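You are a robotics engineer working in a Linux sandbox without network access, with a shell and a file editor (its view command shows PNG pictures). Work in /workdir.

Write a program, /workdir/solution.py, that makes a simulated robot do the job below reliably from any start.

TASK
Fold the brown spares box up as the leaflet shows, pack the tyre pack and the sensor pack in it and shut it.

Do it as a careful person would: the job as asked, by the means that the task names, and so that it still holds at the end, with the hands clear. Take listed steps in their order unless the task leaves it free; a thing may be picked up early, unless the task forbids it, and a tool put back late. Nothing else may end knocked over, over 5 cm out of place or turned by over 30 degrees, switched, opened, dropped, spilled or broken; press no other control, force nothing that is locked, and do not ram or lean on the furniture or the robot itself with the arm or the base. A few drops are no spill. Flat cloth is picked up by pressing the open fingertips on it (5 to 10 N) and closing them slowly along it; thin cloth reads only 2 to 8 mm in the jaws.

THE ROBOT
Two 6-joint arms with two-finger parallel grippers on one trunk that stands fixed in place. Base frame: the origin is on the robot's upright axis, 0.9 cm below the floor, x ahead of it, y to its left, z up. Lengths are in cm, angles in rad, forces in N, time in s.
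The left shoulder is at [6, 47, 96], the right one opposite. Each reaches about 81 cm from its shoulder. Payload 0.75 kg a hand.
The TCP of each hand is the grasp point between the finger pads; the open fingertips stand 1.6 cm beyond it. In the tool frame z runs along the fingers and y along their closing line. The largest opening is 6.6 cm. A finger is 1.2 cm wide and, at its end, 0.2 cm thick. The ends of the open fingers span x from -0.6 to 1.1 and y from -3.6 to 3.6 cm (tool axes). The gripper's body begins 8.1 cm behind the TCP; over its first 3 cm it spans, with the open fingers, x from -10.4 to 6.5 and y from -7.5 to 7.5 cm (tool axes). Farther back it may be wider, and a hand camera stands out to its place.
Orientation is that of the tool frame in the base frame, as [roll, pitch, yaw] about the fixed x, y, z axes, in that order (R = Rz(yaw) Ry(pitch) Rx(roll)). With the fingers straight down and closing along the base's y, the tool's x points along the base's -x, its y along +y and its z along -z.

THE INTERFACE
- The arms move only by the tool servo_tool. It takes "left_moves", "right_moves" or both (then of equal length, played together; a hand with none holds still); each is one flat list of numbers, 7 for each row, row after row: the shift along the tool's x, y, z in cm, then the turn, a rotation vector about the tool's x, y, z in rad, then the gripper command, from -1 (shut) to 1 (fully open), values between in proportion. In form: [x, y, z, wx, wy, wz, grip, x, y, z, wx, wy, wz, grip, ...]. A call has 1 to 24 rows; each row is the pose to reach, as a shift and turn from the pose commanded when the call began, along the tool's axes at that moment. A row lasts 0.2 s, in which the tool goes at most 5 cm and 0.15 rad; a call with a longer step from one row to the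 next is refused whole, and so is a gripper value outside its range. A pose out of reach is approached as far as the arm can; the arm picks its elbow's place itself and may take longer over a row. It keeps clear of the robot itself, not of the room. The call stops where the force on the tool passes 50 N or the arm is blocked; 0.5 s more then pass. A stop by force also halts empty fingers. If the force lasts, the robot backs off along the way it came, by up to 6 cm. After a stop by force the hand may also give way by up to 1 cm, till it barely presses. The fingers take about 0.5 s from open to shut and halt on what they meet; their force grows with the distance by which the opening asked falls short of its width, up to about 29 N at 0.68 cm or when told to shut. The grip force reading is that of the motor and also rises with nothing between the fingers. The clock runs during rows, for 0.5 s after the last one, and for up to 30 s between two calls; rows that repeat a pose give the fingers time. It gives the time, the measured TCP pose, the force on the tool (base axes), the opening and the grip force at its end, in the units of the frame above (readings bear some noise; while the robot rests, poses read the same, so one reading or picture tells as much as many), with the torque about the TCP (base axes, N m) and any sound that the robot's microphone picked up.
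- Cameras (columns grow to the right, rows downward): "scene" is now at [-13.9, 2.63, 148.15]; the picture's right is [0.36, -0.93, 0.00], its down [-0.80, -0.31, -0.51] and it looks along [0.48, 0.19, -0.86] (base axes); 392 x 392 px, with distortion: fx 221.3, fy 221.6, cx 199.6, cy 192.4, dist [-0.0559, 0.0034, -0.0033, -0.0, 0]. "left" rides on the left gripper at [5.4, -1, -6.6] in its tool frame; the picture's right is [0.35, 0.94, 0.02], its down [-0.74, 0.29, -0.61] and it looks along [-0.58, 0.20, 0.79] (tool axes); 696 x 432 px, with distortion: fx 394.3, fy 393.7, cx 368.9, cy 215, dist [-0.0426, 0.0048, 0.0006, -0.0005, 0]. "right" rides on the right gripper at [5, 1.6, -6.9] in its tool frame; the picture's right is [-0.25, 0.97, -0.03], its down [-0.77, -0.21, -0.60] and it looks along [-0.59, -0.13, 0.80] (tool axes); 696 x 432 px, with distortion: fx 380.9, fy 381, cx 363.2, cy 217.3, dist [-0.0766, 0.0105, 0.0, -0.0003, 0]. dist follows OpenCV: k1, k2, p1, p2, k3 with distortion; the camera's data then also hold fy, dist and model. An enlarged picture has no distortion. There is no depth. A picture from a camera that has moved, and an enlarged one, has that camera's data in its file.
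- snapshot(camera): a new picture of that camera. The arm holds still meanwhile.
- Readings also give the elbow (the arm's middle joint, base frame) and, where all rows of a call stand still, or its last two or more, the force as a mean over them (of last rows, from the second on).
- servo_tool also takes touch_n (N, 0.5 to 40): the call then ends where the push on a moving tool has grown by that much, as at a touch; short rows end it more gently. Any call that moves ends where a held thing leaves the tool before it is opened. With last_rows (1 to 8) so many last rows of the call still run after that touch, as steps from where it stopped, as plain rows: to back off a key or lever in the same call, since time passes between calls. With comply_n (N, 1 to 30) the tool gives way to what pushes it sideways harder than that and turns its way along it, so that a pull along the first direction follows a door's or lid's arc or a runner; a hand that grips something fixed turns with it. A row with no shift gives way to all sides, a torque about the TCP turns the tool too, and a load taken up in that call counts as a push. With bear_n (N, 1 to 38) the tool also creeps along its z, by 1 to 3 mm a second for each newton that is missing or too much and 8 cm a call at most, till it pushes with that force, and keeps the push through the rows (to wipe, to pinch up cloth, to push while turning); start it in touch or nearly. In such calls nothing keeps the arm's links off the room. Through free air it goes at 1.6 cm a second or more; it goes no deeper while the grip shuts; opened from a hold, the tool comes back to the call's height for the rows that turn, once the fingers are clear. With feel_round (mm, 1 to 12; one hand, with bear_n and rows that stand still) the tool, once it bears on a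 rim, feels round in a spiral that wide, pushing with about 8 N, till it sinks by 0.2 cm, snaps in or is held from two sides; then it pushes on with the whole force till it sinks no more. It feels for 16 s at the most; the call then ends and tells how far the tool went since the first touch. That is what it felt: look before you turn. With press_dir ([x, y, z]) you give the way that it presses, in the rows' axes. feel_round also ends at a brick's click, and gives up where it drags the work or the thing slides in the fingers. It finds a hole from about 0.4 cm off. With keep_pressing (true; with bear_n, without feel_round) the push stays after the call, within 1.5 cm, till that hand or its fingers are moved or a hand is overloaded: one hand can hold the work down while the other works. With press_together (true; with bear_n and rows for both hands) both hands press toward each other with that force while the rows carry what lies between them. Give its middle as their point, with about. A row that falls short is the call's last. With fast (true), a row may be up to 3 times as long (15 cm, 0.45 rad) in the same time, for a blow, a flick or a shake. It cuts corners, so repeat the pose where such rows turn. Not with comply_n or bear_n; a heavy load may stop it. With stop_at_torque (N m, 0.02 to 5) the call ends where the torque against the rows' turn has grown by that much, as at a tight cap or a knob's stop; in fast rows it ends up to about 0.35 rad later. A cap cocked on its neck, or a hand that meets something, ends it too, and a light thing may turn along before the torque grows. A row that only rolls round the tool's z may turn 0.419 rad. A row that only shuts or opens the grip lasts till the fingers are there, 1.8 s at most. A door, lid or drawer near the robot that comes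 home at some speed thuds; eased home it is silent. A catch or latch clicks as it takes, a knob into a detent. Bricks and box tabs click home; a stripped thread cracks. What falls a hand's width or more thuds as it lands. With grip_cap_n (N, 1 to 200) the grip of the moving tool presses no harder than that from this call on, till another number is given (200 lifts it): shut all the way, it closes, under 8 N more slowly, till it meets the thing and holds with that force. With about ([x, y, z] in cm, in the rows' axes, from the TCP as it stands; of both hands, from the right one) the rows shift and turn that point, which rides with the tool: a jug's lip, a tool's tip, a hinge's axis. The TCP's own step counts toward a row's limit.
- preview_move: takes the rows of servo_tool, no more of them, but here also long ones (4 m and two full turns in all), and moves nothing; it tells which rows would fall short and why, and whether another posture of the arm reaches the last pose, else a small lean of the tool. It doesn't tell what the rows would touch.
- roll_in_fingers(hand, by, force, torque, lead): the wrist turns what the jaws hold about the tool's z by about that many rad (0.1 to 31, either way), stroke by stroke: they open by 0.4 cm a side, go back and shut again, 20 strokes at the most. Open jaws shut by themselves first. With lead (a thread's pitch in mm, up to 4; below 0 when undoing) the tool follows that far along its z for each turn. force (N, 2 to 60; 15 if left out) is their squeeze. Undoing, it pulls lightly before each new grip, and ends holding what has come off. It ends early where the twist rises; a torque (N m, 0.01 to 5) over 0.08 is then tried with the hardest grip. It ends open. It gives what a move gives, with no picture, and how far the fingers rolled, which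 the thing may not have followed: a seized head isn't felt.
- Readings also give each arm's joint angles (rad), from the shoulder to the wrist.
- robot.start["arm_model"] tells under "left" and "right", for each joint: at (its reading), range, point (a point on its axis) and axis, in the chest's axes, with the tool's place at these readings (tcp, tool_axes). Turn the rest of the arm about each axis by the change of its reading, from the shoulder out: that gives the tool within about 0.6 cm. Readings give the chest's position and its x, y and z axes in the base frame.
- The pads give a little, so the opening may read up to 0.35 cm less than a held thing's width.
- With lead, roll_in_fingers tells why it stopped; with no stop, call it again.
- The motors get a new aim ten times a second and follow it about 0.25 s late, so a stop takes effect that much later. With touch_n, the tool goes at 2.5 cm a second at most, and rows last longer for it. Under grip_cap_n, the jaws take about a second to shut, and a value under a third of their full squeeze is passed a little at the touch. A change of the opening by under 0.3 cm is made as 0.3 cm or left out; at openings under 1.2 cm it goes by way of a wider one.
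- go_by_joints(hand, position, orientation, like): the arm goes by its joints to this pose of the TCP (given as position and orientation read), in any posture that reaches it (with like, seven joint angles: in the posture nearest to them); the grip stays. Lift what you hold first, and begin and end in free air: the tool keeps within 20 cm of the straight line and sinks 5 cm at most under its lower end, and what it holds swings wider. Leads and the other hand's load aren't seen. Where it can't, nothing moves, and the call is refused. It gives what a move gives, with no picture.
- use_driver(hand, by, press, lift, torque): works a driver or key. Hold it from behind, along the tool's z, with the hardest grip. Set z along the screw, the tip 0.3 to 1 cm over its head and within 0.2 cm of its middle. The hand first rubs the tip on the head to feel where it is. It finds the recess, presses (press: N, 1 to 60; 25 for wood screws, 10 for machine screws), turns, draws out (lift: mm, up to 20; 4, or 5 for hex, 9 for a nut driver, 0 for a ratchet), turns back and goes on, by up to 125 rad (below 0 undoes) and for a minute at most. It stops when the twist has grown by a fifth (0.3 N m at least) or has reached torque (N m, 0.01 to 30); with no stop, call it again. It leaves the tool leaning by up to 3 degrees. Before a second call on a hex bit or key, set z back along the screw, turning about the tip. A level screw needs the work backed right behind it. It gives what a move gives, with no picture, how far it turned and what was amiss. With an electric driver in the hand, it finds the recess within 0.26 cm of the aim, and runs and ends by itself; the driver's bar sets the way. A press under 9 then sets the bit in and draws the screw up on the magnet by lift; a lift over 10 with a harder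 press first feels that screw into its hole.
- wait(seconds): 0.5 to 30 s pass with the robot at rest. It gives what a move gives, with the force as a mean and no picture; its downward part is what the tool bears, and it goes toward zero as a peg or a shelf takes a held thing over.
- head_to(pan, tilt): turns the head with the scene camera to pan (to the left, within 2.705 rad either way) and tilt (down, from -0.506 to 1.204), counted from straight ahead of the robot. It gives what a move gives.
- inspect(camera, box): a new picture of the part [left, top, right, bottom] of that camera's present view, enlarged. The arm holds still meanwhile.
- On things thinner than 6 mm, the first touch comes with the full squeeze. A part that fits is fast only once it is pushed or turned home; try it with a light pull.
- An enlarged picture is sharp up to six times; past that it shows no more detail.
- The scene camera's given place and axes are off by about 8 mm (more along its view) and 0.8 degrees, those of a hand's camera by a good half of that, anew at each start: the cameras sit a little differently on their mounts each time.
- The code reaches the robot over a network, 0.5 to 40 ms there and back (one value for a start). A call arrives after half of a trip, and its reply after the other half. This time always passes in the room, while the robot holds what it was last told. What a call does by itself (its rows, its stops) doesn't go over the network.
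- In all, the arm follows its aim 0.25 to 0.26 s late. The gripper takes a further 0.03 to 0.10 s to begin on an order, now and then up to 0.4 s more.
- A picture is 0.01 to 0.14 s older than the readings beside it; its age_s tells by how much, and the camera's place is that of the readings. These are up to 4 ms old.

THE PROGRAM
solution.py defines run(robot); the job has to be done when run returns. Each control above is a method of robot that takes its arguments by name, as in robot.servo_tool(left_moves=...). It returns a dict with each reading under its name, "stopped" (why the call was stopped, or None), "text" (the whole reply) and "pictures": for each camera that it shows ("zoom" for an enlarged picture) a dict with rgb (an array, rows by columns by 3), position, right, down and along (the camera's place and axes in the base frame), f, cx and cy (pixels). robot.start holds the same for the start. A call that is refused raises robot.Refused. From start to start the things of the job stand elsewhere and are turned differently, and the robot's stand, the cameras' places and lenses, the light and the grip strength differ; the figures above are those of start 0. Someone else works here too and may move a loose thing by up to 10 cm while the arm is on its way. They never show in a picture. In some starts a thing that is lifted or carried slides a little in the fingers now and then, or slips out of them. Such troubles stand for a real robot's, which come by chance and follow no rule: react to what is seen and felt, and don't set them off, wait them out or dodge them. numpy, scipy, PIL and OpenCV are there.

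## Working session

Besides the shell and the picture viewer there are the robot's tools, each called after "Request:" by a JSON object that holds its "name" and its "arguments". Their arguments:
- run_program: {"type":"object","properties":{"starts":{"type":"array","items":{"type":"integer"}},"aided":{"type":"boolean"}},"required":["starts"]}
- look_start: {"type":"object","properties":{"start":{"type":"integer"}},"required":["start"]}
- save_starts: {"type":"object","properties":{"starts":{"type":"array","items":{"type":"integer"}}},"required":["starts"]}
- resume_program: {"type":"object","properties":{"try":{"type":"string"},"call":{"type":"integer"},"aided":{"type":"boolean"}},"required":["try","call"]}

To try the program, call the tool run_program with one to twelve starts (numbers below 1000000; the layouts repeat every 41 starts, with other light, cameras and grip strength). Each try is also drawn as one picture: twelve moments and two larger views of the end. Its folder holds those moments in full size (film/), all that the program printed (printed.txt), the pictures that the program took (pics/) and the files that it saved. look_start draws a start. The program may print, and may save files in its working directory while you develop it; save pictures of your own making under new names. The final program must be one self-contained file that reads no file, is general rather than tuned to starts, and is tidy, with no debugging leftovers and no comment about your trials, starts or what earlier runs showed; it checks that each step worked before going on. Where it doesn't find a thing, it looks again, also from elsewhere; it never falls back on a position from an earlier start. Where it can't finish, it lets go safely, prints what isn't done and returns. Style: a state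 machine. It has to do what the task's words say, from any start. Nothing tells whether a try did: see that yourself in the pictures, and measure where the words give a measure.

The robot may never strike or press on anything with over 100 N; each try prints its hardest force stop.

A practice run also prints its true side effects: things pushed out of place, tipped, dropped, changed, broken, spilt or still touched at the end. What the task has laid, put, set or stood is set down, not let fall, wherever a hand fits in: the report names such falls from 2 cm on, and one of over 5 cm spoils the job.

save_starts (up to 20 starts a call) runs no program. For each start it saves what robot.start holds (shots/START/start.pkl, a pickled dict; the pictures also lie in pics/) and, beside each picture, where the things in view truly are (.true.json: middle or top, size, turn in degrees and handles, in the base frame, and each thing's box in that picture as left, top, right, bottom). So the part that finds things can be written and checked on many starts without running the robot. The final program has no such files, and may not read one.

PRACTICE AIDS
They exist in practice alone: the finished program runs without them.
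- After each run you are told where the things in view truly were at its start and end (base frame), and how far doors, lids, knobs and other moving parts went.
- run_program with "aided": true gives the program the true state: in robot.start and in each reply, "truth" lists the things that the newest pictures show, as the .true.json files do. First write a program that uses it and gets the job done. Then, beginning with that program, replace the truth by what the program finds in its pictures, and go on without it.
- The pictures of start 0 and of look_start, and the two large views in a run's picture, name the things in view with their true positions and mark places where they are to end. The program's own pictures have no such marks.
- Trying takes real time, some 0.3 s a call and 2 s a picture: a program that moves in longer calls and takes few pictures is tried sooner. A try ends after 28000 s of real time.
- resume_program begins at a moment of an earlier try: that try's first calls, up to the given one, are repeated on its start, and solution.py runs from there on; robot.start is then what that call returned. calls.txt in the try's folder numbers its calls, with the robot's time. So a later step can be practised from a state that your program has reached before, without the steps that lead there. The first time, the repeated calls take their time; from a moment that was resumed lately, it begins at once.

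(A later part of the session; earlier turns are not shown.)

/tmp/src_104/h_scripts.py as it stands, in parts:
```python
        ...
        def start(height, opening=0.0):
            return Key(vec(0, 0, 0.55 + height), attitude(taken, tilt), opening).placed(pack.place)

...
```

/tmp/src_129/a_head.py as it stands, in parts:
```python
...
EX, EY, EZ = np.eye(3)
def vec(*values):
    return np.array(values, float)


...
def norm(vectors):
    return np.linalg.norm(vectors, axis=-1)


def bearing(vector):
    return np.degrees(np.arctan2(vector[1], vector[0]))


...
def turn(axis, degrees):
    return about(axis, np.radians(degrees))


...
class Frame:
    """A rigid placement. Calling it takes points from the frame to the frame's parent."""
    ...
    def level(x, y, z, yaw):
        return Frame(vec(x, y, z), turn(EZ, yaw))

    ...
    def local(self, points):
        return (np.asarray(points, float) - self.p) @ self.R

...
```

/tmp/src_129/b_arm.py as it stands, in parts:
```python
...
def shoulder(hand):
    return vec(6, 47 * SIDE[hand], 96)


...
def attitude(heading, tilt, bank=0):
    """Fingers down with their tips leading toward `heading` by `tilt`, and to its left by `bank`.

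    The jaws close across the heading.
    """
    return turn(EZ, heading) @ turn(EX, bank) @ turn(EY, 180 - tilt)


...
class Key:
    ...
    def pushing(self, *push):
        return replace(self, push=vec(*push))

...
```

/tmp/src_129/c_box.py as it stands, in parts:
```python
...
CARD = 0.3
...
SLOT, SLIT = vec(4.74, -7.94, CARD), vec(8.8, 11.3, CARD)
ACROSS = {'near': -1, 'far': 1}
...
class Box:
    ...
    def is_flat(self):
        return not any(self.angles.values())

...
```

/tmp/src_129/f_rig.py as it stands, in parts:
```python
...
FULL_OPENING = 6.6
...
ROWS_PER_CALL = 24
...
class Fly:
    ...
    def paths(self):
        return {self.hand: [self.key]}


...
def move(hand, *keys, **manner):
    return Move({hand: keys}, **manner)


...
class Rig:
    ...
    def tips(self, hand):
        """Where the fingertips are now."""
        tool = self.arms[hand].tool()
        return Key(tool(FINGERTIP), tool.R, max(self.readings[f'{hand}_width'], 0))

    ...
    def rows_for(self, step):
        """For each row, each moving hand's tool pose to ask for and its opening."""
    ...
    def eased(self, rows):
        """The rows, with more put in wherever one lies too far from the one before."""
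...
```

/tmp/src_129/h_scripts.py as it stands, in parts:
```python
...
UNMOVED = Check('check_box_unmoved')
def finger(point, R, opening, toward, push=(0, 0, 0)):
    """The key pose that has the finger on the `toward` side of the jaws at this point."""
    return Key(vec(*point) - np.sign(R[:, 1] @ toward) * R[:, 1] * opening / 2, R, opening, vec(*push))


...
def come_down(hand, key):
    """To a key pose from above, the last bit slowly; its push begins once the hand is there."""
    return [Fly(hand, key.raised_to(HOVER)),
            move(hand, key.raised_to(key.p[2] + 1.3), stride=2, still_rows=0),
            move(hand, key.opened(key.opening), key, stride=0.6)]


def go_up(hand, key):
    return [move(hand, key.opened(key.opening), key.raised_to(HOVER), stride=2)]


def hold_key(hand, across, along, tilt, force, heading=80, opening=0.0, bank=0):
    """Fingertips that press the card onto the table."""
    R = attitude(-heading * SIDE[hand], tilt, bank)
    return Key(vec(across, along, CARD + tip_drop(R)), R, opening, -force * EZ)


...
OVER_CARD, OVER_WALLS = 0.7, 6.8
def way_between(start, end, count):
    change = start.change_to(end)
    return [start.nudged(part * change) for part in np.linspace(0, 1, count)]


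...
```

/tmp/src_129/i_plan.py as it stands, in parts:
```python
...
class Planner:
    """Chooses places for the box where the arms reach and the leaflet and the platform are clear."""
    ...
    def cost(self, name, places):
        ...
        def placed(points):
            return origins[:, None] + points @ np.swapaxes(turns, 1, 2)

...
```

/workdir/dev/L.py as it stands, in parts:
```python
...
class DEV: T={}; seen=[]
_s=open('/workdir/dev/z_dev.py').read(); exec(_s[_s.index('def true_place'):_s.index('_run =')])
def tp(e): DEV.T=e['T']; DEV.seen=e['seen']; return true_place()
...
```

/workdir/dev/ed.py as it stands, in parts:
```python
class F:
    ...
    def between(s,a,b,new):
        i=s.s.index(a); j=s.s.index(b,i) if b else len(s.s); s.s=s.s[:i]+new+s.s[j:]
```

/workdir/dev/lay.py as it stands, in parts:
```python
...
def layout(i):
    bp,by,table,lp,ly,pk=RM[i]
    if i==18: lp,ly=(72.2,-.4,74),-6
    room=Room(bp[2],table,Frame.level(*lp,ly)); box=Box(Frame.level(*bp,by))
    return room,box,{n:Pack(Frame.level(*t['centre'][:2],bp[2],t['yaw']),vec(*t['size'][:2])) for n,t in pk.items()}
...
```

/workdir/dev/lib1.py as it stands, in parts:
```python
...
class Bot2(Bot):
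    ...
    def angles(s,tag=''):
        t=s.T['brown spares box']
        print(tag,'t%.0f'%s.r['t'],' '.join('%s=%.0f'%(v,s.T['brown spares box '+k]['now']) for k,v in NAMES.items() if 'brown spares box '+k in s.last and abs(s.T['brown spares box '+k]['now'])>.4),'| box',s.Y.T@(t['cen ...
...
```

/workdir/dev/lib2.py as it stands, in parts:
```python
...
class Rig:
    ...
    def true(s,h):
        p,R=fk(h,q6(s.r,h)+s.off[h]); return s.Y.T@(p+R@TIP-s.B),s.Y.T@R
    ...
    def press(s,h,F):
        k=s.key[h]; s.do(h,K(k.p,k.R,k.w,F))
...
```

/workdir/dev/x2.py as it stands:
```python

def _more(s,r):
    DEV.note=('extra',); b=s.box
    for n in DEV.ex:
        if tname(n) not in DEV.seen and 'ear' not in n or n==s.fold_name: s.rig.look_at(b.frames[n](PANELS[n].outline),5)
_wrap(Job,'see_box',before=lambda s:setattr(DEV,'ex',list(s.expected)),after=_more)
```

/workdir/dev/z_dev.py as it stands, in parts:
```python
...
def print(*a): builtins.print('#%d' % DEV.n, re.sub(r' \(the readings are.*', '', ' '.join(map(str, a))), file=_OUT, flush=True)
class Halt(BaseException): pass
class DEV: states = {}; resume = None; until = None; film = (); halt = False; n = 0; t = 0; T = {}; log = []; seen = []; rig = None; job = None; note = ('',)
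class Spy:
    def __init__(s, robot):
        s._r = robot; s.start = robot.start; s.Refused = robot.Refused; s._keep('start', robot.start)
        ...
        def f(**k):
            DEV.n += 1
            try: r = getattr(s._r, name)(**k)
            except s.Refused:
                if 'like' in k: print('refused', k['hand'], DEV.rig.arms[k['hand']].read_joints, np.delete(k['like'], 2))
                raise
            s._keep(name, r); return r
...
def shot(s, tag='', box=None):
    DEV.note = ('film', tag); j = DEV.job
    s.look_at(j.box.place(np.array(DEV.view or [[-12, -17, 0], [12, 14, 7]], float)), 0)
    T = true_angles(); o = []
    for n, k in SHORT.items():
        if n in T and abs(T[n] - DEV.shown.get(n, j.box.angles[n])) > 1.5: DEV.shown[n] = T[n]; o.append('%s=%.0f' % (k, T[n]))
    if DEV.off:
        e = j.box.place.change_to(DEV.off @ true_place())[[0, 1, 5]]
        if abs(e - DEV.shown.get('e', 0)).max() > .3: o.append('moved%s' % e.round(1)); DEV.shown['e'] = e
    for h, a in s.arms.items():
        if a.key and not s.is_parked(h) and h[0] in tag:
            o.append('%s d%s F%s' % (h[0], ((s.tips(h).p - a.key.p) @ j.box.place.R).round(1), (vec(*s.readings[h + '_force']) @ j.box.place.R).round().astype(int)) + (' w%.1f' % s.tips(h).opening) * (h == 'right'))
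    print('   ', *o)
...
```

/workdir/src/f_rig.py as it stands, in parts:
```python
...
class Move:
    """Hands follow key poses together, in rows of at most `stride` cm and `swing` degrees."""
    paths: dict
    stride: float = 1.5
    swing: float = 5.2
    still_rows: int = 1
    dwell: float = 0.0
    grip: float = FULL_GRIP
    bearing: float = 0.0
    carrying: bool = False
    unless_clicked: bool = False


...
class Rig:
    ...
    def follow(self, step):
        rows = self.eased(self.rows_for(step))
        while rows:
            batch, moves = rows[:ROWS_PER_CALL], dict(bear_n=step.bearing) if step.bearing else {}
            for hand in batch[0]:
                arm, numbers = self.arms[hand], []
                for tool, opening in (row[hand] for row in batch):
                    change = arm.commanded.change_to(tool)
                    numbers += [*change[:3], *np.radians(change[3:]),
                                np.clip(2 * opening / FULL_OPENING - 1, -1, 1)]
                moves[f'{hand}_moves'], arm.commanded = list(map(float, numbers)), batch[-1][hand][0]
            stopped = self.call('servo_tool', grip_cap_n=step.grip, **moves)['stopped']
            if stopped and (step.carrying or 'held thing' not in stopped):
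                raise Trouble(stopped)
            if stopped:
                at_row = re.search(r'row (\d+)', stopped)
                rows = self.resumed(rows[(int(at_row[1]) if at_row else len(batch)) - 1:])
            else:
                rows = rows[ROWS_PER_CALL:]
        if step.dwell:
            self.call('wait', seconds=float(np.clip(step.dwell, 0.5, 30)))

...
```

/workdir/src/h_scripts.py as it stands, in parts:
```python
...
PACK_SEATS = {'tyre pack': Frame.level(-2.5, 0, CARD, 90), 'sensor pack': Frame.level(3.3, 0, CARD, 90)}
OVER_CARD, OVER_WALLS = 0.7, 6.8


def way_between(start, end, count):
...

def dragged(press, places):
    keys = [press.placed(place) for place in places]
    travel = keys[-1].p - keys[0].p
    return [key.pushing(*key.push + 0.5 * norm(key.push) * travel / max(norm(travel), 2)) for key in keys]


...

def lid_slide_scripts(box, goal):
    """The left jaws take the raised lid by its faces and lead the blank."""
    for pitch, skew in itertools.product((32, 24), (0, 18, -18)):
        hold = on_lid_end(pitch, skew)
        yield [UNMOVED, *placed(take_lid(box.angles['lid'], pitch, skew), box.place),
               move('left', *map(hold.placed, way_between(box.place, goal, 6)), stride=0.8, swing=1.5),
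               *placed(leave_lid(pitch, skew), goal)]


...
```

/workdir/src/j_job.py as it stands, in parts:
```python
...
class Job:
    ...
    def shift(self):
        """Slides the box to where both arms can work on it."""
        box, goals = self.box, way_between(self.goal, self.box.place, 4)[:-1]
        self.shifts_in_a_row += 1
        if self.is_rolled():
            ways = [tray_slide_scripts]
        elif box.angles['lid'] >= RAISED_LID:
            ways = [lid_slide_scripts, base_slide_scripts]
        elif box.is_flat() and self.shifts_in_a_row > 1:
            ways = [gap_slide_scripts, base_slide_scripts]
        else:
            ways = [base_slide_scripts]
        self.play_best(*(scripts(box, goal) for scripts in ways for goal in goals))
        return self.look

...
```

View /workdir/runs/129_start92/film.png

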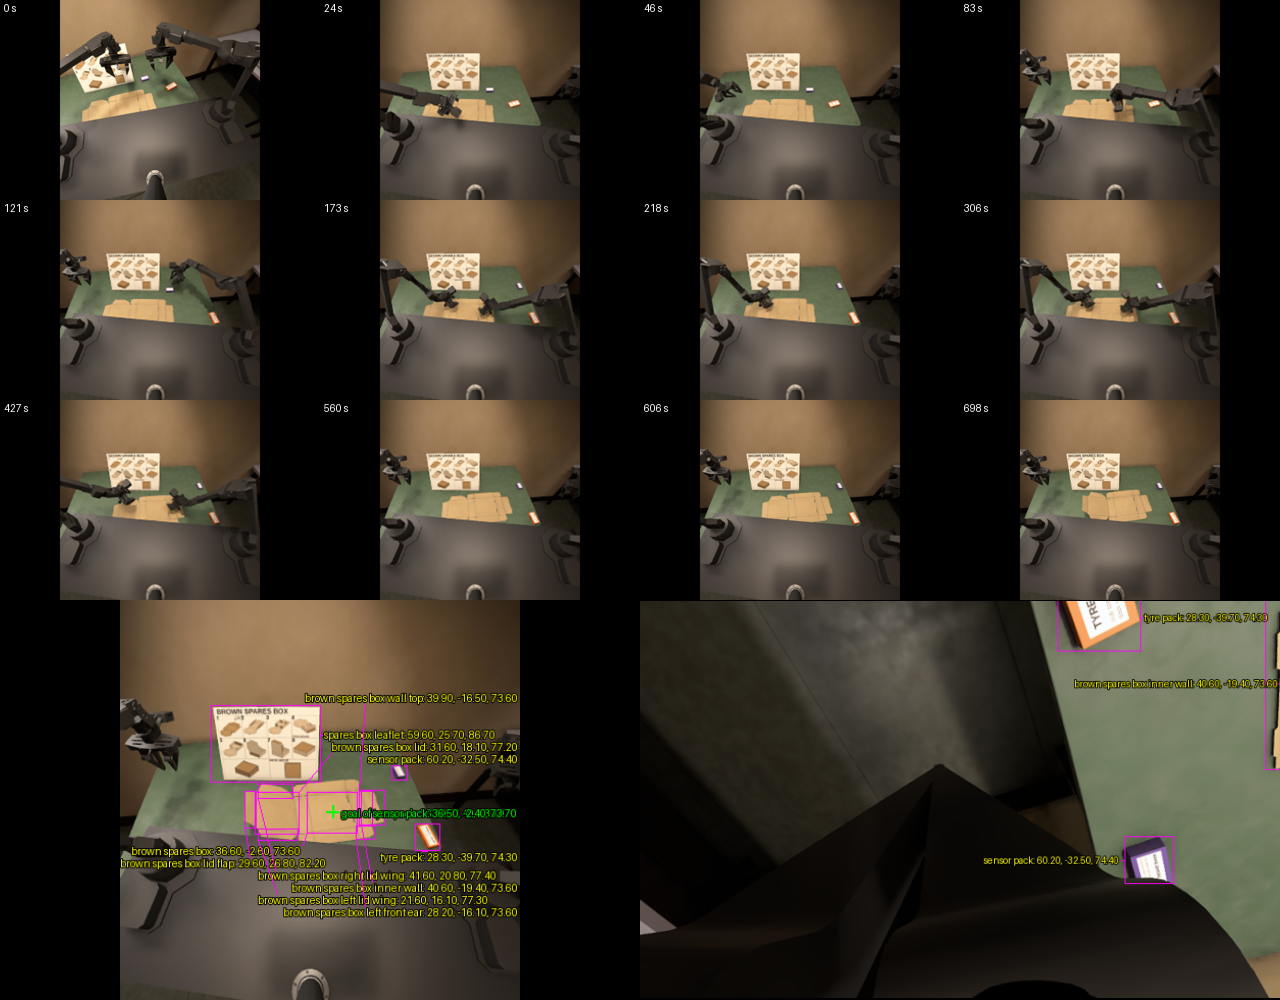

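```bash
cd /workdir; dev/rs 129_start92 140 "DEV.film=('shift',); DEV.rows=3; DEV.below=1.0; DEV.halt=True; DEV.view=[[-12,-17,0],[14,17,5]]; DEV.until=lambda s: s.tries['shift']>0
_d=Job.decide
def decide(s): s.shifts_in_a_row=max(s.shifts_in_a_row,1); return _d(s)
Job.decide=decide" x2.py
```

```text
/workdir/runs/129_start92
```

Request:
{"name": "resume_program", "arguments": {"try": "129_start92", "call": 140, "aided": true}}

```text
start 92: the program ran to its end; ended at 213 s after 30 calls; force stops 1, the hardest at 56 N; side effects: spares box is still touched; picture: runs/130_start92/film.png
truly, at the start (base frame, cm): brown spares box middle [27.5, 10.9, 73.6], turned 4.0 degrees; tyre pack middle [39.8, -25.6, 74.3], turned -67.0 degrees; brown spares box inside top [27.5, 11.1, 73.7], turned 4.0 degrees; sensor pack middle [52.7, -5.4, 74.4], turned 99.0 degrees; brown spares box right side middle [38.8, 11.8, 73.6], turned to -0.0 degrees (shut 90.0, open 0.0); brown spares box right front ear middle [39.6, 0.5, 73.6], turned to -0.0 degrees (shut 90.0, open 0.0); brown spares box front wall middle [28.4, -0.4, 73.6], turned to -0.0 degrees (shut 90.0, open 0.0); brown spares box wall top middle [28.6, -3.4, 73.6], turned to -0.0 degrees (shut 90.0, open 0.0); brown spares box inner wall middle [28.8, -6.3, 73.6], turned to -0.0 degrees (shut 90.0, open 0.0); brown spares box right back ear middle [37.9, 23.0, 73.6], turned to 0.0 degrees (shut 90.0, open 0.0); brown spares box back wall middle [26.7, 22.2, 73.6], turned to -0.0 degrees (shut 90.0, open 0.0); spares box leaflet middle [59.6, 25.7, 86.7], turned -85.0 degrees; brown spares box right lid wing middle [36.1, 34.1, 73.6], turned to 0.0 degrees (shut 90.0, open 0.0);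 brown spares box lid middle [25.9, 33.0, 73.6], turned to 0.0 degrees (shut 90.0, open 0.0)
truly, at the end (base frame, cm): brown spares box middle [27.9, 10.1, 73.6], turned 5.0 degrees; tyre pack middle [28.3, -39.7, 74.3], turned -162.0 degrees; brown spares box inside top [27.9, 10.3, 73.7], turned 5.0 degrees; sensor pack middle [60.2, -32.5, 74.4], turned 15.0 degrees; brown spares box right back ear middle [38.3, 22.3, 73.6], turned to 0.0 degrees (shut 90.0, open 0.0); brown spares box right front ear middle [40.1, -0.2, 73.6], turned to 0.0 degrees (shut 90.0, open 0.0); brown spares box front wall middle [28.9, -1.2, 73.6], turned to 0.0 degrees (shut 90.0, open 0.0); brown spares box wall top middle [29.1, -4.2, 73.6], turned to 0.0 degrees (shut 90.0, open 0.0); brown spares box inner wall middle [29.4, -7.1, 73.6], turned to 0.0 degrees (shut 90.0, open 0.0); brown spares box right side middle [39.2, 11.0, 73.6], turned to 0.0 degrees (shut 90.0, open 0.0); brown spares box back wall middle [27.0, 21.4, 73.6], turned to -0.1 degrees (shut 90.0, open 0.0); brown spares box right lid wing middle [36.3, 33.3, 73.6], turned to 0.0 degrees (shut 90.0, open 0.0); brown spares box lid middle [26.1, 32.1, 73.6], turned to 0.0 degrees (shut 90.0, open 0.0); spares box leaflet middle [59.6, 25.7, 86.7], turned -85.0 degrees; brown spares box lid flap middle [25.2, 42.4, 73.6], turned to 0.0 degrees (shut 90.0, open 0.0)
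truly, parts that move: brown spares box right side turns from 90 (shut) to 0 (open) degrees: -0 at the start, -0 to -0 on the way, 0 at the end; brown spares box right front ear turns from 90 (shut) to 0 (open) degrees: -0 at the start, -0 to -0 on the way, 0 at the end; brown spares box front wall turns from 90 (shut) to 0 (open) degrees: -0 at the start, -0 to -0 on the way, 0 at the end; brown spares box wall top turns from 90 (shut) to 0 (open) degrees: -0 at the start, -0 to -0 on the way, 0 at the end; brown spares box inner wall turns from 90 (shut) to 0 (open) degrees: -0 at the start, -0 to -0 on the way, 0 at the end; brown spares box right back ear turns from 90 (shut) to 0 (open) degrees: 0 at the start, 0 to 0 on the way, 0 at the end; brown spares box back wall turns from 90 (shut) to 0 (open) degrees: -0 at the start, -0.1 to -0 on the way, -0.1 at the end; brown spares box right lid wing turns from 90 (shut) to 0 (open) degrees: 0 at the start, 0 to 0 on the way, 0 at the end
```

```bash
cd /workdir; dev/o 1 40
```

```text
== 130_start92
#144 at 27.6 10.4 5 > shift 40 -16 18
#154     r d[-0.  -0.2  0. ] F[-3 -8  6] w6.6
#156     r d[-0.  -0.2 -0.1] F[3 1 9] w6.6
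#159     l d[-6.5 25.1  0.3] F[-8 16 17] r d[-12.1  25.4  -0.2] F[ 4 18 -8] w6.6
#161     l d[-6.6 25.2  0.2] F[-8 20 13] r d[-12.   25.4  -0.3] F[-1 13  1] w6.6
#163     l d[-6.6 25.2  0.2] F[-9 26 12] r d[-12.   25.5  -0.3] F[-4 14  3] w6.6
#165     l d[-6.8 21.5  1. ] F[-5  5  5] r d[-11.8  25.5  -0.2] F[-6 17  6] w6.6
#167     l d[-6.3 20.2  0.8] F[-4  5  4] r d[-11.6  25.3  -0.2] F[-8 18  8] w6.6
#169     l d[-6.3 20.1  0.9] F[ 2 -2  1] r d[-11.7  25.4  -0.2] F[ 0 -2  1] w6.6
#169 shift: stopped in row 1 (right hand): the arm was blocked (hand on something outside); the commanded pose is now the measured one
#170     l d[-6.3 20.1  0.9] F[ 2 -2  1] r d[-11.7  25.4  -0.2] F[ 0 -2  1] w6.6
#170 sim 213 real 32 cpu 9
```

```bash
cd /workdir; dev/rs 129_start89 292 "DEV.film=('lid',); DEV.rows=4; DEV.below=7; DEV.only='left'; DEV.halt=True; DEV.view=[[-12,8,0],[12,38,10]]; DEV.until=lambda s: s.tries['lid']>0
_d=Job.decide
def decide(s): s.shifts_in_a_row=6; return _d(s)
Job.decide=decide" x2.py
```

```text
/workdir/runs/129_start89
```

Request:
{"name": "resume_program", "arguments": {"try": "129_start89", "call": 292, "aided": true}}

```text
start 89: the program ran to its end; ended at 556 s after 124 calls; force stops 1, the hardest at 50 N; side effects: none; picture: runs/131_start89/film.png
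truly, at the start (base frame, cm): brown spares box middle [35.3, 15.5, 74.2], turned 11.0 degrees; tyre pack middle [34.1, -19.6, 74.9], turned 132.0 degrees; brown spares box inside top [35.2, 15.7, 74.4], turned 11.0 degrees; sensor pack middle [41.0, -7.2, 75.0], turned -6.0 degrees; brown spares box right side middle [46.4, 17.6, 74.2], turned to -0.0 degrees (shut 90.0, open 0.0); brown spares box back wall middle [33.1, 26.6, 74.2], turned to -0.0 degrees (shut 90.0, open 0.0); brown spares box right back ear middle [44.3, 28.6, 74.2], turned to 0.0 degrees (shut 90.0, open 0.0); spares box leaflet middle [61.4, 24.3, 87.4], turned -74.0 degrees; brown spares box front wall middle [37.4, 4.4, 74.2], turned to -0.0 degrees (shut 90.0, open 0.0); brown spares box left side middle [24.1, 13.4, 74.2], turned to -0.0 degrees (shut 90.0, open 0.0); brown spares box right front ear middle [48.5, 6.5, 74.2], turned to -0.0 degrees (shut 90.0, open 0.0); brown spares box left back ear middle [22.1, 24.4, 74.2], turned to 0.0 degrees (shut 90.0, open 0.0); brown spares box lid middle [31.1, 37.2, 74.2], turned to 0.0 degrees (shut 90.0, open 0.0); brown spares box right lid wing middle [41.2, 39.5, 74.2], turned to 0.0 degrees (shut 90.0, open 0.0); brown spares box wall top middle [37.9, 1.4, 74.2], turned to -0.0 degrees (shut 90.0, open 0.0); brown spares box left front ear middle [26.2, 2.3, 74.2], turned to -0.0 degrees (shut 90.0, open 0.0)
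truly, at the end (base frame, cm): brown spares box middle [41.2, -13.9, 74.2], turned 30.0 degrees; tyre pack middle [60.6, -36.2, 74.9], turned 11.0 degrees; brown spares box inside top [41.1, -13.8, 74.4], turned 30.0 degrees; sensor pack middle [29.5, -38.6, 75.0], turned 20.0 degrees; brown spares box left front ear middle [37.1, -29.3, 74.3], turned to 0.1 degrees (shut 90.0, open 0.0); brown spares box inner wall middle [49.8, -28.9, 74.2], turned to 0.1 degrees (shut 90.0, open 0.0); brown spares box wall top middle [48.4, -26.3, 74.2], turned to -0.1 degrees (shut 90.0, open 0.0); brown spares box left side middle [31.4, -19.6, 74.2], turned to 0.2 degrees (shut 90.0, open 0.0); brown spares box front wall middle [46.9, -23.7, 74.2], turned to 0.0 degrees (shut 90.0, open 0.0); spares box leaflet middle [61.4, 24.3, 87.4], turned -74.0 degrees; brown spares box lid flap middle [25.0, 14.1, 74.5], turned to 6.3 degrees (shut 90.0, open 0.0)
truly, parts that move: brown spares box right side turns from 90 (shut) to 0 (open) degrees: -0 at the start, -0 to 0.1 on the way, 0 at the end; brown spares box back wall turns from 90 (shut) to 0 (open) degrees: -0 at the start, -0 to -0 on the way, -0 at the end; brown spares box right back ear turns from 90 (shut) to 0 (open) degrees: 0 at the start, -0.1 to 0.1 on the way, 0 at the end; brown spares box front wall turns from 90 (shut) to 0 (open) degrees: -0 at the start, -0 to 0.1 on the way, 0 at the end; brown spares box left side turns from 90 (shut) to 0 (open) degrees: -0 at the start, -0 to 0.2 on the way, 0.2 at the end; brown spares box right front ear turns from 90 (shut) to 0 (open) degrees: -0 at the start, -0 to 0.1 on the way, 0 at the end; brown spares box left back ear turns from 90 (shut) to 0 (open) degrees: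 0 at the start, 0 to 0.1 on the way, 0 at the end; brown spares box lid turns from 90 (shut) to 0 (open) degrees: 0 at the start, 0 to 10 on the way, 0 at the end
```

```bash
cd /workdir; dev/o 1 40 | sed 's/  */ /g'; dev/f 131 4 300 "0:8"
```

```text
== 131_start89
#298 at 40.1 -6.1 30 > shift 41 -16 18
#316 at 41.4 -12.6 33 > shift 41 -16 18
#331 at 41.6 -13.1 31 > shift 41 -16 18
#346 > shift 41 -16 18
#361 > lid
#370 moved[0.1 0.1 0.5] l d[-0. 0. 1.8] F[ 0 -2 3]
#372 l d[-0. 0.1 0. ] F[ 1 -2 3]
#374 l d[-0.1 -0.1 0.1] F[-1 6 3]
#376 l d[-0. 0.4 -0.3] F[ 0 -2 5]
#378 l d[ 0. -1.2 -3.6] F[2 9 0] r d[-0.2 0.1 0. ] F[-1 -8 22] w0.0
#380 FL=2 LID=3 l d[ 0. -1.3 -2.5] F[ 1 10 -7] r d[-0.2 0.1 0. ] F[-4 -5 24] w0.0
#382 FL=6 LID=10 l d[ 0. -1.7 -0.1] F[ 1 20 3] r d[-0.2 0.1 0. ] F[-4 -5 24] w0.0
#384 LID=0 l d[ 0. -3.5 2.5] F[1 9 2] r d[-0.2 0.1 0. ] F[-5 -6 24] w0.0
#386 l d[ 0.1 -4.5 4.6] F[ 1 12 1] r d[-0.2 0.1 0. ] F[ 2 -3 23] w0.0
#388 l d[ 0.1 -0.3 6. ] F[ -1 -10 -3] r d[-0.2 0.1 0. ] F[-6 0 26] w0.0
#390 l d[ 0. -0. 2.1] F[-2 -6 -1] r d[-0.2 0.1 0. ] F[-4 1 25] w0.0
#392 l d[ 0.1 0.2 -0.1] F[ 0 -1 4] r d[-0.2 0.1 0.1] F[-5 0 24] w0.0
#394 l d[ 0.1 11.3 -16.5] F[-1 7 2]
#396 l d[ 0.1 10.7 -12.4] F[ 1 1 -6]
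#416 FL=0(6) > lid
#416 sim 555 real 175 cpu 16
8
```

View /tmp/a.png

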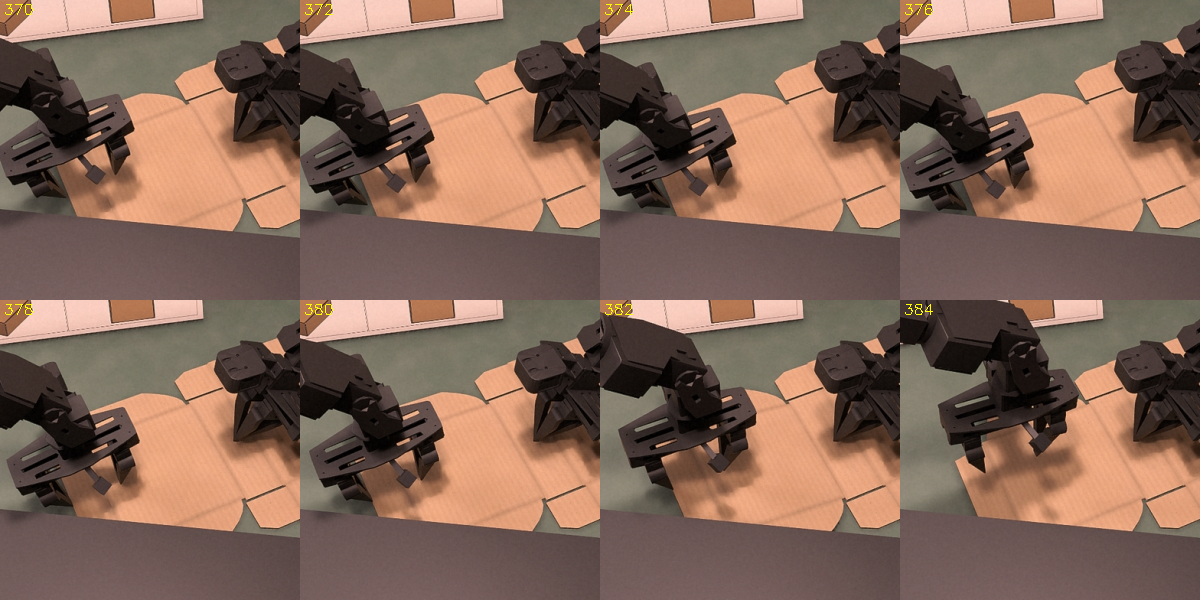

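```bash
cd /workdir; sed -n 70,171p src/c_box.py | grep -n "is_flat" -A3; grep -n "def fit_creases" -A48 src/d_see.py; grep -n "SLIT\|bearing=" src/*.py
```

```text
68:    def is_flat(self):
69-        return not any(self.angles.values())
70-
71-    def at(self, place):
262:def fit_creases(picture, card, box, expected):
263-    """The box as the picture shows it, after work that should have left the expected angles.
264-
265-    Creases that were folded before may have crept a little; those that lie flat are left alone.
266-    """
267-    def climb(box, guess, likeness, names, steps):
268-        def rating(box):
269-            return likeness(box) - sum(
270-                (2 if name in expected else 10) * np.log1p(((box.angles[name] - guess.angles[name]) / 6) ** 2)
271-                for name in loose)
272-
273-        best = rating(box)
274-        for vary in 2 * ways_to_vary(names):
275-            others = [vary(box, way * step) for step in steps for way in (1, -1)]
276-            best, box = max([(best, box), *zip(map(rating, others), others)], key=lambda fit: fit[0])
277-        return best, box, guess
278-
279-    loose = [name for name in PANELS if name in expected or box.angles[name] > 20]
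280-    pixels = np.argwhere(np.ones(picture.light.shape))[:, ::-1]
281-    in_view = picture.shows(picture.on_level(pixels, box.place.p[2]).reshape(picture.rgb.shape))
282-    rough, fair, fine = (Likeness(picture, card, in_view, blur) for blur in (3, 2, 0.8))
283-    fits = []
284-    for guess in [box, box.folded(expected)] if expected else [box]:
285-        start = climb(guess, guess, rough, [name for name in loose if name in expected], range(6, 49, 6))[1]
286-        fits.append(climb(start, guess, fair, loose, (3, 7, 12, 20)))
287-    return climb(*max(fits, key=lambda fit: fit[0])[1:], fine, loose, (0.7, 1.5, 3))[1]
288-
289-
src/c_box.py:16:SLOT, SLIT = vec(4.74, -7.94, CARD), vec(8.8, 11.3, CARD)
src/h_scripts.py:515:               move(hand, *dragged(press, places), stride=0.6, swing=2, bearing=force - 2),
src/h_scripts.py:529:        left = short_of_gap('left', SLIT * (slit_side, 1, 1), (0.5, 1.5, 0), tilt)
src/h_scripts.py:533:                    stride=0.5, swing=2, bearing=force - 2),
```

```bash
cd /workdir; cat > /tmp/e.py <<'EOF'
import sys; sys.path.insert(0,'dev'); from ed import F
with F('c') as f:
    f.sub("SLOT, SLIT = vec(4.74, -7.94, CARD), vec(8.8, 11.3, CARD)\n","SLOTS = vec(-4.74, -7.94, CARD), vec(4.74, -7.94, CARD)\nBLANK_MIDDLE = vec(0, 6.7, CARD)\n")
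with F('f') as f:
    f.sub("    bearing: float = 0.0\n","    on_surface: bool = False\n")
    f.sub('''        rows = self.eased(self.rows_for(step))
        while rows:
            batch, moves = rows[:ROWS_PER_CALL], dict(bear_n=step.bearing) if step.bearing else {}
''','''        if step.on_surface:
            step = replace(step, paths={
                hand: [replace(key, p=vec(*key.p[:2], self.tips(hand).p[2])) for key in path]
                for hand, path in step.paths.items()})
        rows = self.eased(self.rows_for(step))
        while rows:
            batch, moves = rows[:ROWS_PER_CALL], {}
''')
    f.sub('''    """Hands follow key poses together, in rows of at most `stride` cm and `swing` degrees."""
''','''    """Hands follow key poses together, in rows of at most `stride` cm and `swing` degrees.

    A move `on_surface` stays at the height where the fingertips bear now, which keeps their push true.
    """
''')
with F('h') as f:
    f.between('def dragged','def lid_slide_scripts','''def dragging_script(hand, press, places):
    keys = [press.placed(place) for place in places]
    travel = keys[-1].p - keys[0].p
    push = press.push + 0.6 * norm(press.push) * travel / max(norm(travel), 2)
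    return [*placed(come_down(hand, press), places[0]), UNMOVED,
            *(move(hand, key.pushing(*push), stride=0.5, swing=2, on_surface=True) for key in keys),
            *placed(go_up(hand, press), places[-1])]


def base_slide_scripts(box, goal, force=8):
    """The open fingertips of one hand press on the base and take the blank along."""
    along = 0 if any(box.angles[f'{side} back ear'] > 20 for side in ACROSS) else 6
    for hand, heading, tilt in itertools.product(('right', 'left'), (80, 100, 55), (15, 30, 42)):
        yield dragging_script(hand, hold_key(hand, 0, along, tilt, force, heading, FULL_OPENING),
                              way_between(box.place, goal, 6))


def towing_error(start, goal, slot):
    """By how many degrees a blank that trails after a finger in this slot misses the goal's turn."""
    travel, lead = goal(slot) - start(slot), start(slot) - start(BLANK_MIDDLE)
    slant = np.radians(bearing(travel) - bearing(lead))
    swung = slant - 2 * np.arctan(np.tan(slant / 2) * np.exp(-norm(travel) / TRAILING_LENGTH))
    return abs(start.yaw + np.degrees(swung) - goal.yaw) if abs(slant) < 1 else 180


def towing_scripts(box, goal, force=5):
    """A fingertip's corner catches in a slot and tows the blank, however slippery the finger is."""
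    slot, places = min(SLOTS, key=partial(towing_error, box.place, goal)), way_between(box.place, goal, 6)
    travel = box.place.local(goal(slot)) - slot
    short_of_slot = slot - 0.7 * travel / max(abs(travel[1]), norm(travel) / 2, 0.1)
    outward = bearing(places[2](slot) - shoulder('right')) - places[2].yaw
    for tilt in (24, 34, 43):
        R = attitude(np.clip(outward, 30, 110), tilt, -6 * np.sign(slot[0]))
        over_corner = 0.45 * np.sign(R[2, 0]) * R[:, 0]
        yield dragging_script('right', finger(short_of_slot + over_corner, R, FULL_OPENING, -EZ, -force * EZ),
                              places)


''')
    f.sub("OVER_CARD, OVER_WALLS = 0.7, 6.8\n","OVER_CARD, OVER_WALLS = 0.7, 6.8\nTRAILING_LENGTH = 30.0\n")
with F('j') as f:
    f.sub('''        elif box.is_flat() and self.shifts_in_a_row > 1:
            ways = [gap_slide_scripts, base_slide_scripts]
''','''        elif box.is_flat():
            ways = [towing_scripts, base_slide_scripts]
''')
with F('z_dev.py') as f:
    f.sub("if abs(e - DEV.shown.get('e', 0)).max() > .3:","if abs(e - DEV.shown.get('e', 0)).max() > .35:")
EOF
python3 /tmp/e.py; echo "DEV.film=('shift',); DEV.below=1.3; DEV.halt=True; DEV.view=[[-12,-37,0],[24,27,5]]; DEV.until=lambda s: s.tries['shift']>0" > /tmp/S; dev/rs 129_start92 115 "$(cat /tmp/S)" x2.py
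```

```text
/workdir/runs/129_start92
```

Request:
{"name": "resume_program", "arguments": {"try": "129_start92", "call": 115, "aided": true}}

```text
start 92: the program ran to its end; ended at 173 s after 28 calls; force stops 0; side effects: none; picture: runs/132_start92/film.png
truly, at the start (base frame, cm): brown spares box middle [27.5, 10.9, 73.6], turned 4.0 degrees; tyre pack middle [39.8, -25.6, 74.3], turned -67.0 degrees; brown spares box inside top [27.5, 11.1, 73.7], turned 4.0 degrees; sensor pack middle [52.7, -5.4, 74.4], turned 99.0 degrees; brown spares box right side middle [38.8, 11.8, 73.6], turned to -0.0 degrees (shut 90.0, open 0.0); brown spares box right front ear middle [39.6, 0.5, 73.6], turned to -0.0 degrees (shut 90.0, open 0.0); brown spares box front wall middle [28.4, -0.4, 73.6], turned to -0.0 degrees (shut 90.0, open 0.0); brown spares box wall top middle [28.6, -3.4, 73.6], turned to -0.0 degrees (shut 90.0, open 0.0); brown spares box inner wall middle [28.8, -6.3, 73.6], turned to -0.0 degrees (shut 90.0, open 0.0); brown spares box right back ear middle [37.9, 23.0, 73.6], turned to 0.0 degrees (shut 90.0, open 0.0); brown spares box back wall middle [26.7, 22.2, 73.6], turned to -0.0 degrees (shut 90.0, open 0.0); spares box leaflet middle [59.6, 25.7, 86.7], turned -85.0 degrees; brown spares box right lid wing middle [36.1, 34.1, 73.6], turned to 0.0 degrees (shut 90.0, open 0.0); brown spares box lid middle [25.9, 33.0, 73.6], turned to 0.0 degrees (shut 90.0, open 0.0)
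truly, at the end (base frame, cm): brown spares box middle [40.7, -14.3, 73.6], turned 7.0 degrees; tyre pack middle [28.3, -39.7, 74.3], turned -162.0 degrees; brown spares box inside top [40.7, -14.2, 73.7], turned 7.0 degrees; sensor pack middle [60.2, -32.5, 74.4], turned 15.0 degrees; brown spares box inner wall middle [42.9, -31.4, 73.6], turned to -0.1 degrees (shut 90.0, open 0.0); brown spares box left front ear middle [31.0, -26.9, 73.6], turned to 0.0 degrees (shut 90.0, open 0.0); brown spares box wall top middle [42.6, -28.5, 73.6], turned to -0.0 degrees (shut 90.0, open 0.0); brown spares box front wall middle [42.2, -25.6, 73.6], turned to 0.1 degrees (shut 90.0, open 0.0); spares box leaflet middle [59.6, 25.7, 86.7], turned -85.0 degrees; brown spares box lid flap middle [36.6, 17.9, 73.6], turned to 0.0 degrees (shut 90.0, open 0.0); brown spares box right front ear middle [53.4, -24.0, 73.6], turned to 0.0 degrees (shut 90.0, open 0.0); brown spares box left side middle [29.5, -15.8, 73.6], turned to 0.0 degrees (shut 90.0, open 0.0)
truly, parts that move: brown spares box right side turns from 90 (shut) to 0 (open) degrees: -0 at the start, -0 to -0 on the way, 0 at the end; brown spares box right front ear turns from 90 (shut) to 0 (open) degrees: -0 at the start, -0 to -0 on the way, 0 at the end; brown spares box front wall turns from 90 (shut) to 0 (open) degrees: -0 at the start, -0 to 0.1 on the way, 0.1 at the end; brown spares box wall top turns from 90 (shut) to 0 (open) degrees: -0 at the start, -0 to -0 on the way, -0 at the end; brown spares box inner wall turns from 90 (shut) to 0 (open) degrees: -0 at the start, -0.1 to -0 on the way, -0.1 at the end; brown spares box right back ear turns from 90 (shut) to 0 (open) degrees: 0 at the start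, 0 to 0.7 on the way, 0.7 at the end; brown spares box back wall turns from 90 (shut) to 0 (open) degrees: -0 at the start, -0 to -0 on the way, -0 at the end; brown spares box right lid wing turns from 90 (shut) to 0 (open) degrees: 0 at the start, 0 to 0 on the way, 0 at the end
```

```bash
cd /workdir; dev/o 1 40 | sed 's/  */ /g'
```

```text
== 132_start92
#119 at 27.4 10.9 5 > shift 40 -16 18
#123 r d[-0.3 -0. -0.1] F[0 1 8] w6.6
#126 r d[-0.2 -0. 0.1] F[-5 -5 10] w6.6
#128 moved[ 1.3 -4. 0.2] r d[-1. 0.6 -0.3] F[ 0 13 -1] w6.6
#130 moved[ 3.3 -8.8 1. ] r d[-1.3 1.4 0.1] F[-1 15 0] w6.6
#132 moved[ 5.6 -14.4 1.8] r d[-1.2 1.1 -0. ] F[-3 10 2] w6.6
#134 moved[ 8. -19.5 2.7] r d[-1.1 1.3 0.1] F[-1 11 1] w6.6
#136 moved[ 10.9 -25.8 3.1] r d[-0.3 0.5 -0. ] F[-10 3 11] w6.6
#143 at 40.5 -14.0 8 > shift 40 -16 18
#143 sim 172 real 56 cpu 10
```

```bash
cd /workdir; cat dev/sim.py | head -70; cat src/g_calib.py
```

```text
# plans a whole job offline, with ideal folds and pushes
import sys; sys.path.insert(0,'/workdir/dev')
from lay import *
import L
def sim(i,jit=0):
    room,box,P=layout(i); rs=np.random.RandomState(i+100*jit)
    if jit:
        D=Frame.level(*box.place.p,0); D=D@Frame.level(rs.uniform(-2,2),rs.uniform(-4,4),0,rs.uniform(-4,4))@D.inverse()
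        room=Room(room.height,D(np.c_[room.table,0*room.table[:,0]])[:,:2],D@room.leaflet); box=box.at(D@box.place); P={n:replace(p,place=D@p.place@Frame.level(0,0,0,rs.uniform(0,180))) for n,p in P.items()}
    j=Job.__new__(Job); j.packs=dict(P); j.tries=Counter(); j.locked=False; j.shifts_in_a_row=0; moved=False; j.box=box; j.planner=Planner(room); j.calibrated_at=box.place
    j.creasing={'side': Creasing(82, 87, 150, 12), 'front ear': Creasing(76, 85, 146, 6),'back ear': Creasing(87, 92, 153, 10), 'wing': Creasing(87, 93, 156, 8),'flap': Creasing(48, 57, 110, 0.5)}
    played=[]; j.rig=types.SimpleNamespace(room=room,play=lambda s,c=None:played.append(s)); pl=Plan(room,i); pl.box(box,(235,215,180)); pl.packs(P,0); o=[]; t0=time.time()
    for k in range(70):
        st=j.decide(); nm=st and st.__name__
        if not st: break
        if jit and not moved and nm in ('clear','pack'):
            moved=True; p=j.packs[j.pack_name]
            for _ in range(20):
                q=replace(p,place=Frame(p.place.p+turn(EZ,rs.uniform(0,360))@EX*rs.uniform(4,10),p.place.R))
                if depth_inside(room.table,q.corners()).min()>0 and depth_inside(hull_of(j.box.rims()[0]),q.corners()).max()<0 and min(reach_to(h,q.place.p) for h in SIDE)<70 and all(norm(o.place.p-q.place.p)>8 for o in j.packs.values() if o is not p): j.packs[j.pack_name]=q; o.append('M(%.0f,%.0f)'%tuple(q.place.p[:2])); break
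            continue
        try:
            if nm=='calibrate': j.calibrated_at=j.box.place
            elif nm=='shift': j.shift(); j.box=j.box.at(Frame(j.goal.p.copy(),j.goal.R)); o.append('[%.0f %.0f]'%(*j.goal.p[:2],)); pl.poly(hull_of(j.box.rims()[0]),(150,100,40))
            elif nm=='fold':
                if j.fold_name in('far side','front'): pl.poly(j.work_area,(0,160,160))
                j.box=j.box.folded(FOLDS[j.fold_name].leaves); j.locked|=j.fold_name=='roll'
            elif nm=='pack' and j.pack().__name__=='look': o.append('P')
            else:
                j.clear(); s=played[-1]; h=s[0].hand; p=j.packs[j.pack_name]
                if len(s)>6: k=s[-2].paths[h][0]; q=k.p; yaw=bearing(k.R[:,0]); h='c'
                else: a,b=s[3].paths[h][0].p,s[0].key.p; d=(a-b)*(1,1,0); q=a+3.5*d/norm(d)+rs.normal(0,.8,3); yaw=bearing(d)+90*rs.randint(2)
                pl.poly([p.place.p,q],(0,0,0),closed=False)
                j.packs[j.pack_name]=replace(p,place=Frame.level(*q[:2],room.height,yaw)); o.append('%s%s(%.0f,%.0f)'%(h[0].upper(),j.pack_name[0],*q[:2])); pl.packs({j.pack_name:j.packs[j.pack_name]})
                j.tries['clear']+=1
                if j.tries['clear']>10: o.append('ENDLESS'); break
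        except Trouble as t: o.append('TROUBLE %s %s'%(nm,t)); break
    print(i,jit,'%.0fs'%(time.time()-t0),*o,flush=True); return pl.im
if __name__=='__main__':
    from multiprocessing import Pool
    with Pool(2) as p: ims=p.starmap(sim,[(i,int(sys.argv[2]) if len(sys.argv)>2 else 0) for i in eval(sys.argv[1])],1)
    sheet(ims,5,'/tmp/a.png')
# ---------------------------------------------------------------- calibration on the flat blank

VIEWS_PER_HAND = 10
ERROR_SPREAD = vec(1.5, 1.5, 1.5, 3, 3, 3, 0.4, 0.4, 0.6, 0.5, 0.5, 0.5)
POSE_SCATTER = vec(0.04, 0.04, 0.04, 0.1, 0.1, 0.1)


@dataclass
class Sighting:
    """A hand's camera as the blank shows it to stand, in the box frame, at the read joints."""
    hand: str
    joints: np.ndarray
    mount: Frame
    camera: Frame
    weight: np.ndarray


def viewpoints(hand, mount, place, room):
    """Safe poses that show the blank and tell the most about the arm's errors, as a short tour."""
    options = []
    for along, aside, tilt, roll, distance in itertools.product(
            (-14, -7, 0, 10, 22), (-35, -15, 0, 35), (5, 28, 50, 65), range(-150, 151, 50), (21, 28)):
        target = place(vec(0, along, 0))
        R = attitude(bearing(target - shoulder(hand)) + aside, tilt) @ turn(EZ, roll)
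        gaze = R @ mount.R[:, 2]
        eye = target - distance * gaze
        key = Key(eye + R @ (FINGERTIP - mount.p), R)
        hull = np.r_[key.p + HAND_HULL @ R.T, [key.p]]
        if (gaze[2] < -0.62 and hull[:, 2].min() > room.height + 8 and key.p[0] > 24
                and room.off_leaflet(hull).min() > 6 and room.hand_margin(hand, *stacked([key])) > 2
                and posture_margins(hand, *stacked([key]))[0] > 2.5):
            joints = solve_arm(hand, key.p, R)[0]
            _, points, axes = links(hand, joints)
            by_joint = np.r_[np.radians(np.cross(axes, eye - points)).T, axes.T]
            effect = np.c_[by_joint, np.kron(np.eye(2), R @ mount.R), np.eye(6)[:, [0, 1, 2, 5]]]
            options.append((key, joints, effect / POSE_SCATTER[:, None]))
    if len(options) < VIEWS_PER_HAND:
        raise Trouble(f'the {hand} hand cannot look at the blank')
    known, chosen = np.diag(np.r_[ERROR_SPREAD, 3, 3, 3, 3] ** -2.0), []
    for _ in range(VIEWS_PER_HAND):
        gains = np.linalg.slogdet([known + effect.T @ effect for *_, effect in options])[1]
        chosen.append(options.pop(gains.argmax()))
        known = known + chosen[-1][2].T @ chosen[-1][2]
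    return [key for key, joints, _ in sorted(chosen, key=lambda option: option[1][5])]


def sight_blank(rig, hand, box):
    picture, mount = rig.look_from(hand)
    information = locate_camera(picture, box)
    rig.card_colours[hand] = card_colour(picture, box)
    spread = 4 * np.linalg.inv(information) + np.diag(POSE_SCATTER ** 2)
    return Sighting(hand, rig.arms[hand].read_joints, mount, box.place.inverse() @ picture.camera,
                    np.linalg.cholesky(np.linalg.inv(spread)).T)


def adjust(sightings, place):
    """The arms' errors and the blank's place that explain the sightings, and each one's misfit."""
    def unpack(values):
        return (dict(zip(SIDE, values[4:].reshape(2, 12))),
                place.nudged(vec(*values[:3], 0, 0, values[3])))

    def misses(values):
        errors, blank = unpack(values)
        return np.array([s.weight @ (blank @ s.camera).change_to(
            (links(s.hand, s.joints + np.radians(errors[s.hand][:6]))[0] @ s.mount)
            .nudged(errors[s.hand][6:])) for s in sightings])

    spread = np.r_[5, 5, 5, 5, ERROR_SPREAD, ERROR_SPREAD]
    fit = least_squares(lambda values: np.r_[misses(values).ravel(), values / spread], np.zeros(28))
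    return *unpack(fit.x), np.sqrt((misses(fit.x) ** 2).mean(1))


def calibrate_arms(rig, box):
    """Finds the errors of the arms' joints and cameras, and gives the blank's true place."""
    sightings = []
    for hand in SIDE:
        rig.play([Fly(hand, parked(hand)), move(hand, parked(hand).opened(FULL_OPENING))])
        for key in viewpoints(hand, rig.look_from(hand)[1], box.place, rig.room):
            try:
                rig.fly(hand, key)
                rig.call('wait', seconds=0.5)
                sightings.append(sight_blank(rig, hand, box))
            except Trouble as trouble:
                print(f'one view is left out: {trouble}')
        rig.park()
    while min(sum(s.hand == hand for s in sightings) for hand in SIDE) >= 6:
        errors, place, misfits = adjust(sightings, box.place)
        if misfits.max() < 2.5:
            for hand, arm in rig.arms.items():
                arm.zero_errors, arm.camera_error = np.radians(errors[hand][:6]), errors[hand][6:]
            return box.at(place)
        del sightings[misfits.argmax()]
    raise Trouble('the views of the blank disagree')
```

```bash
cd /workdir; dev/mk; cat > /tmp/t.py <<'EOF'
import sys; sys.path.insert(0,'/workdir/dev')
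from lay import *
print([(i,*layout(i)[1].place.p[:2].round().astype(int).tolist(),round(layout(i)[1].place.yaw)) for i in range(20)])
room,box,P=layout(7); pl=Planner(room)
for yaw in (-30,-15,0,15,30):
    print('yaw',yaw)
    for y in (6,0,-6,-12,-18):
        print('%4d'%y,*('%4.0f'%c for c in pl.cost('lid',[Frame.level(x,y,room.height,yaw) for x in range(28,52,3)])))
EOF
python3 /tmp/t.py
```

```text
[(0, 38, 28, 23), (1, 46, 10, -9), (2, 30, 18, 6), (3, 42, 3, -10), (4, 44, 7, 15), (5, 38, 28, 14), (6, 31, 17, -5), (7, 35, 16, 11), (8, 35, 10, -29), (9, 39, 4, 15), (10, 28, 11, 4), (11, 38, 11, 25), (12, 49, 21, -15), (13, 32, 9, -16), (14, 35, 12, -8), (15, 36, 11, -2), (16, 32, 8, 6), (17, 41, 7, 3), (18, 40, 3, 6), (19, 31, 12, 5)]
yaw -30
   6  310  288  362  430  454  484  522  473
   0  300  271  313  399  467  449  522  489
  -6  194  257  273  348  423  455  485  516
 -12  194  149  242  302  388  451  456  499
 -18  299  147  228  272  333  384  451  532
yaw -15
   6  151  119  237  293  383  456  445  478
   0  150  117  116  257  325  419  439  465
  -6  150  117    4  230  283  362  443  457
 -12  150  117    2  112  249  313  404  432
 -18  149  116    2    3  225  271  327  407
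yaw 0
   6  116    3  109  237  314  348  404  458
   0  115    1    0    2  116  251  327  419
  -6  115    1    0    0    5  126  272  344
 -12  115    1    0    0    1  112  243  300
 -18  115    1    1    1    1    5  122  264
yaw 15
   6  387  296  235  144  187  297  327  371
   0  356  278  126    3    2  118  300  334
  -6  343  277  126    3    0    0  109  243
 -12  342  277  126    3    0    0    2  114
 -18  342  277  126    4    1    1    1    3
yaw 30
   6  880  523  411  327  309  309  337  379
   0  879  440  351  288  236  230  307  328
  -6  878  787  714  287  236    8    7  238
 -12  506  415  342  287  236    5    1    4
 -18  505  415  342  287  236    4    1    1
```

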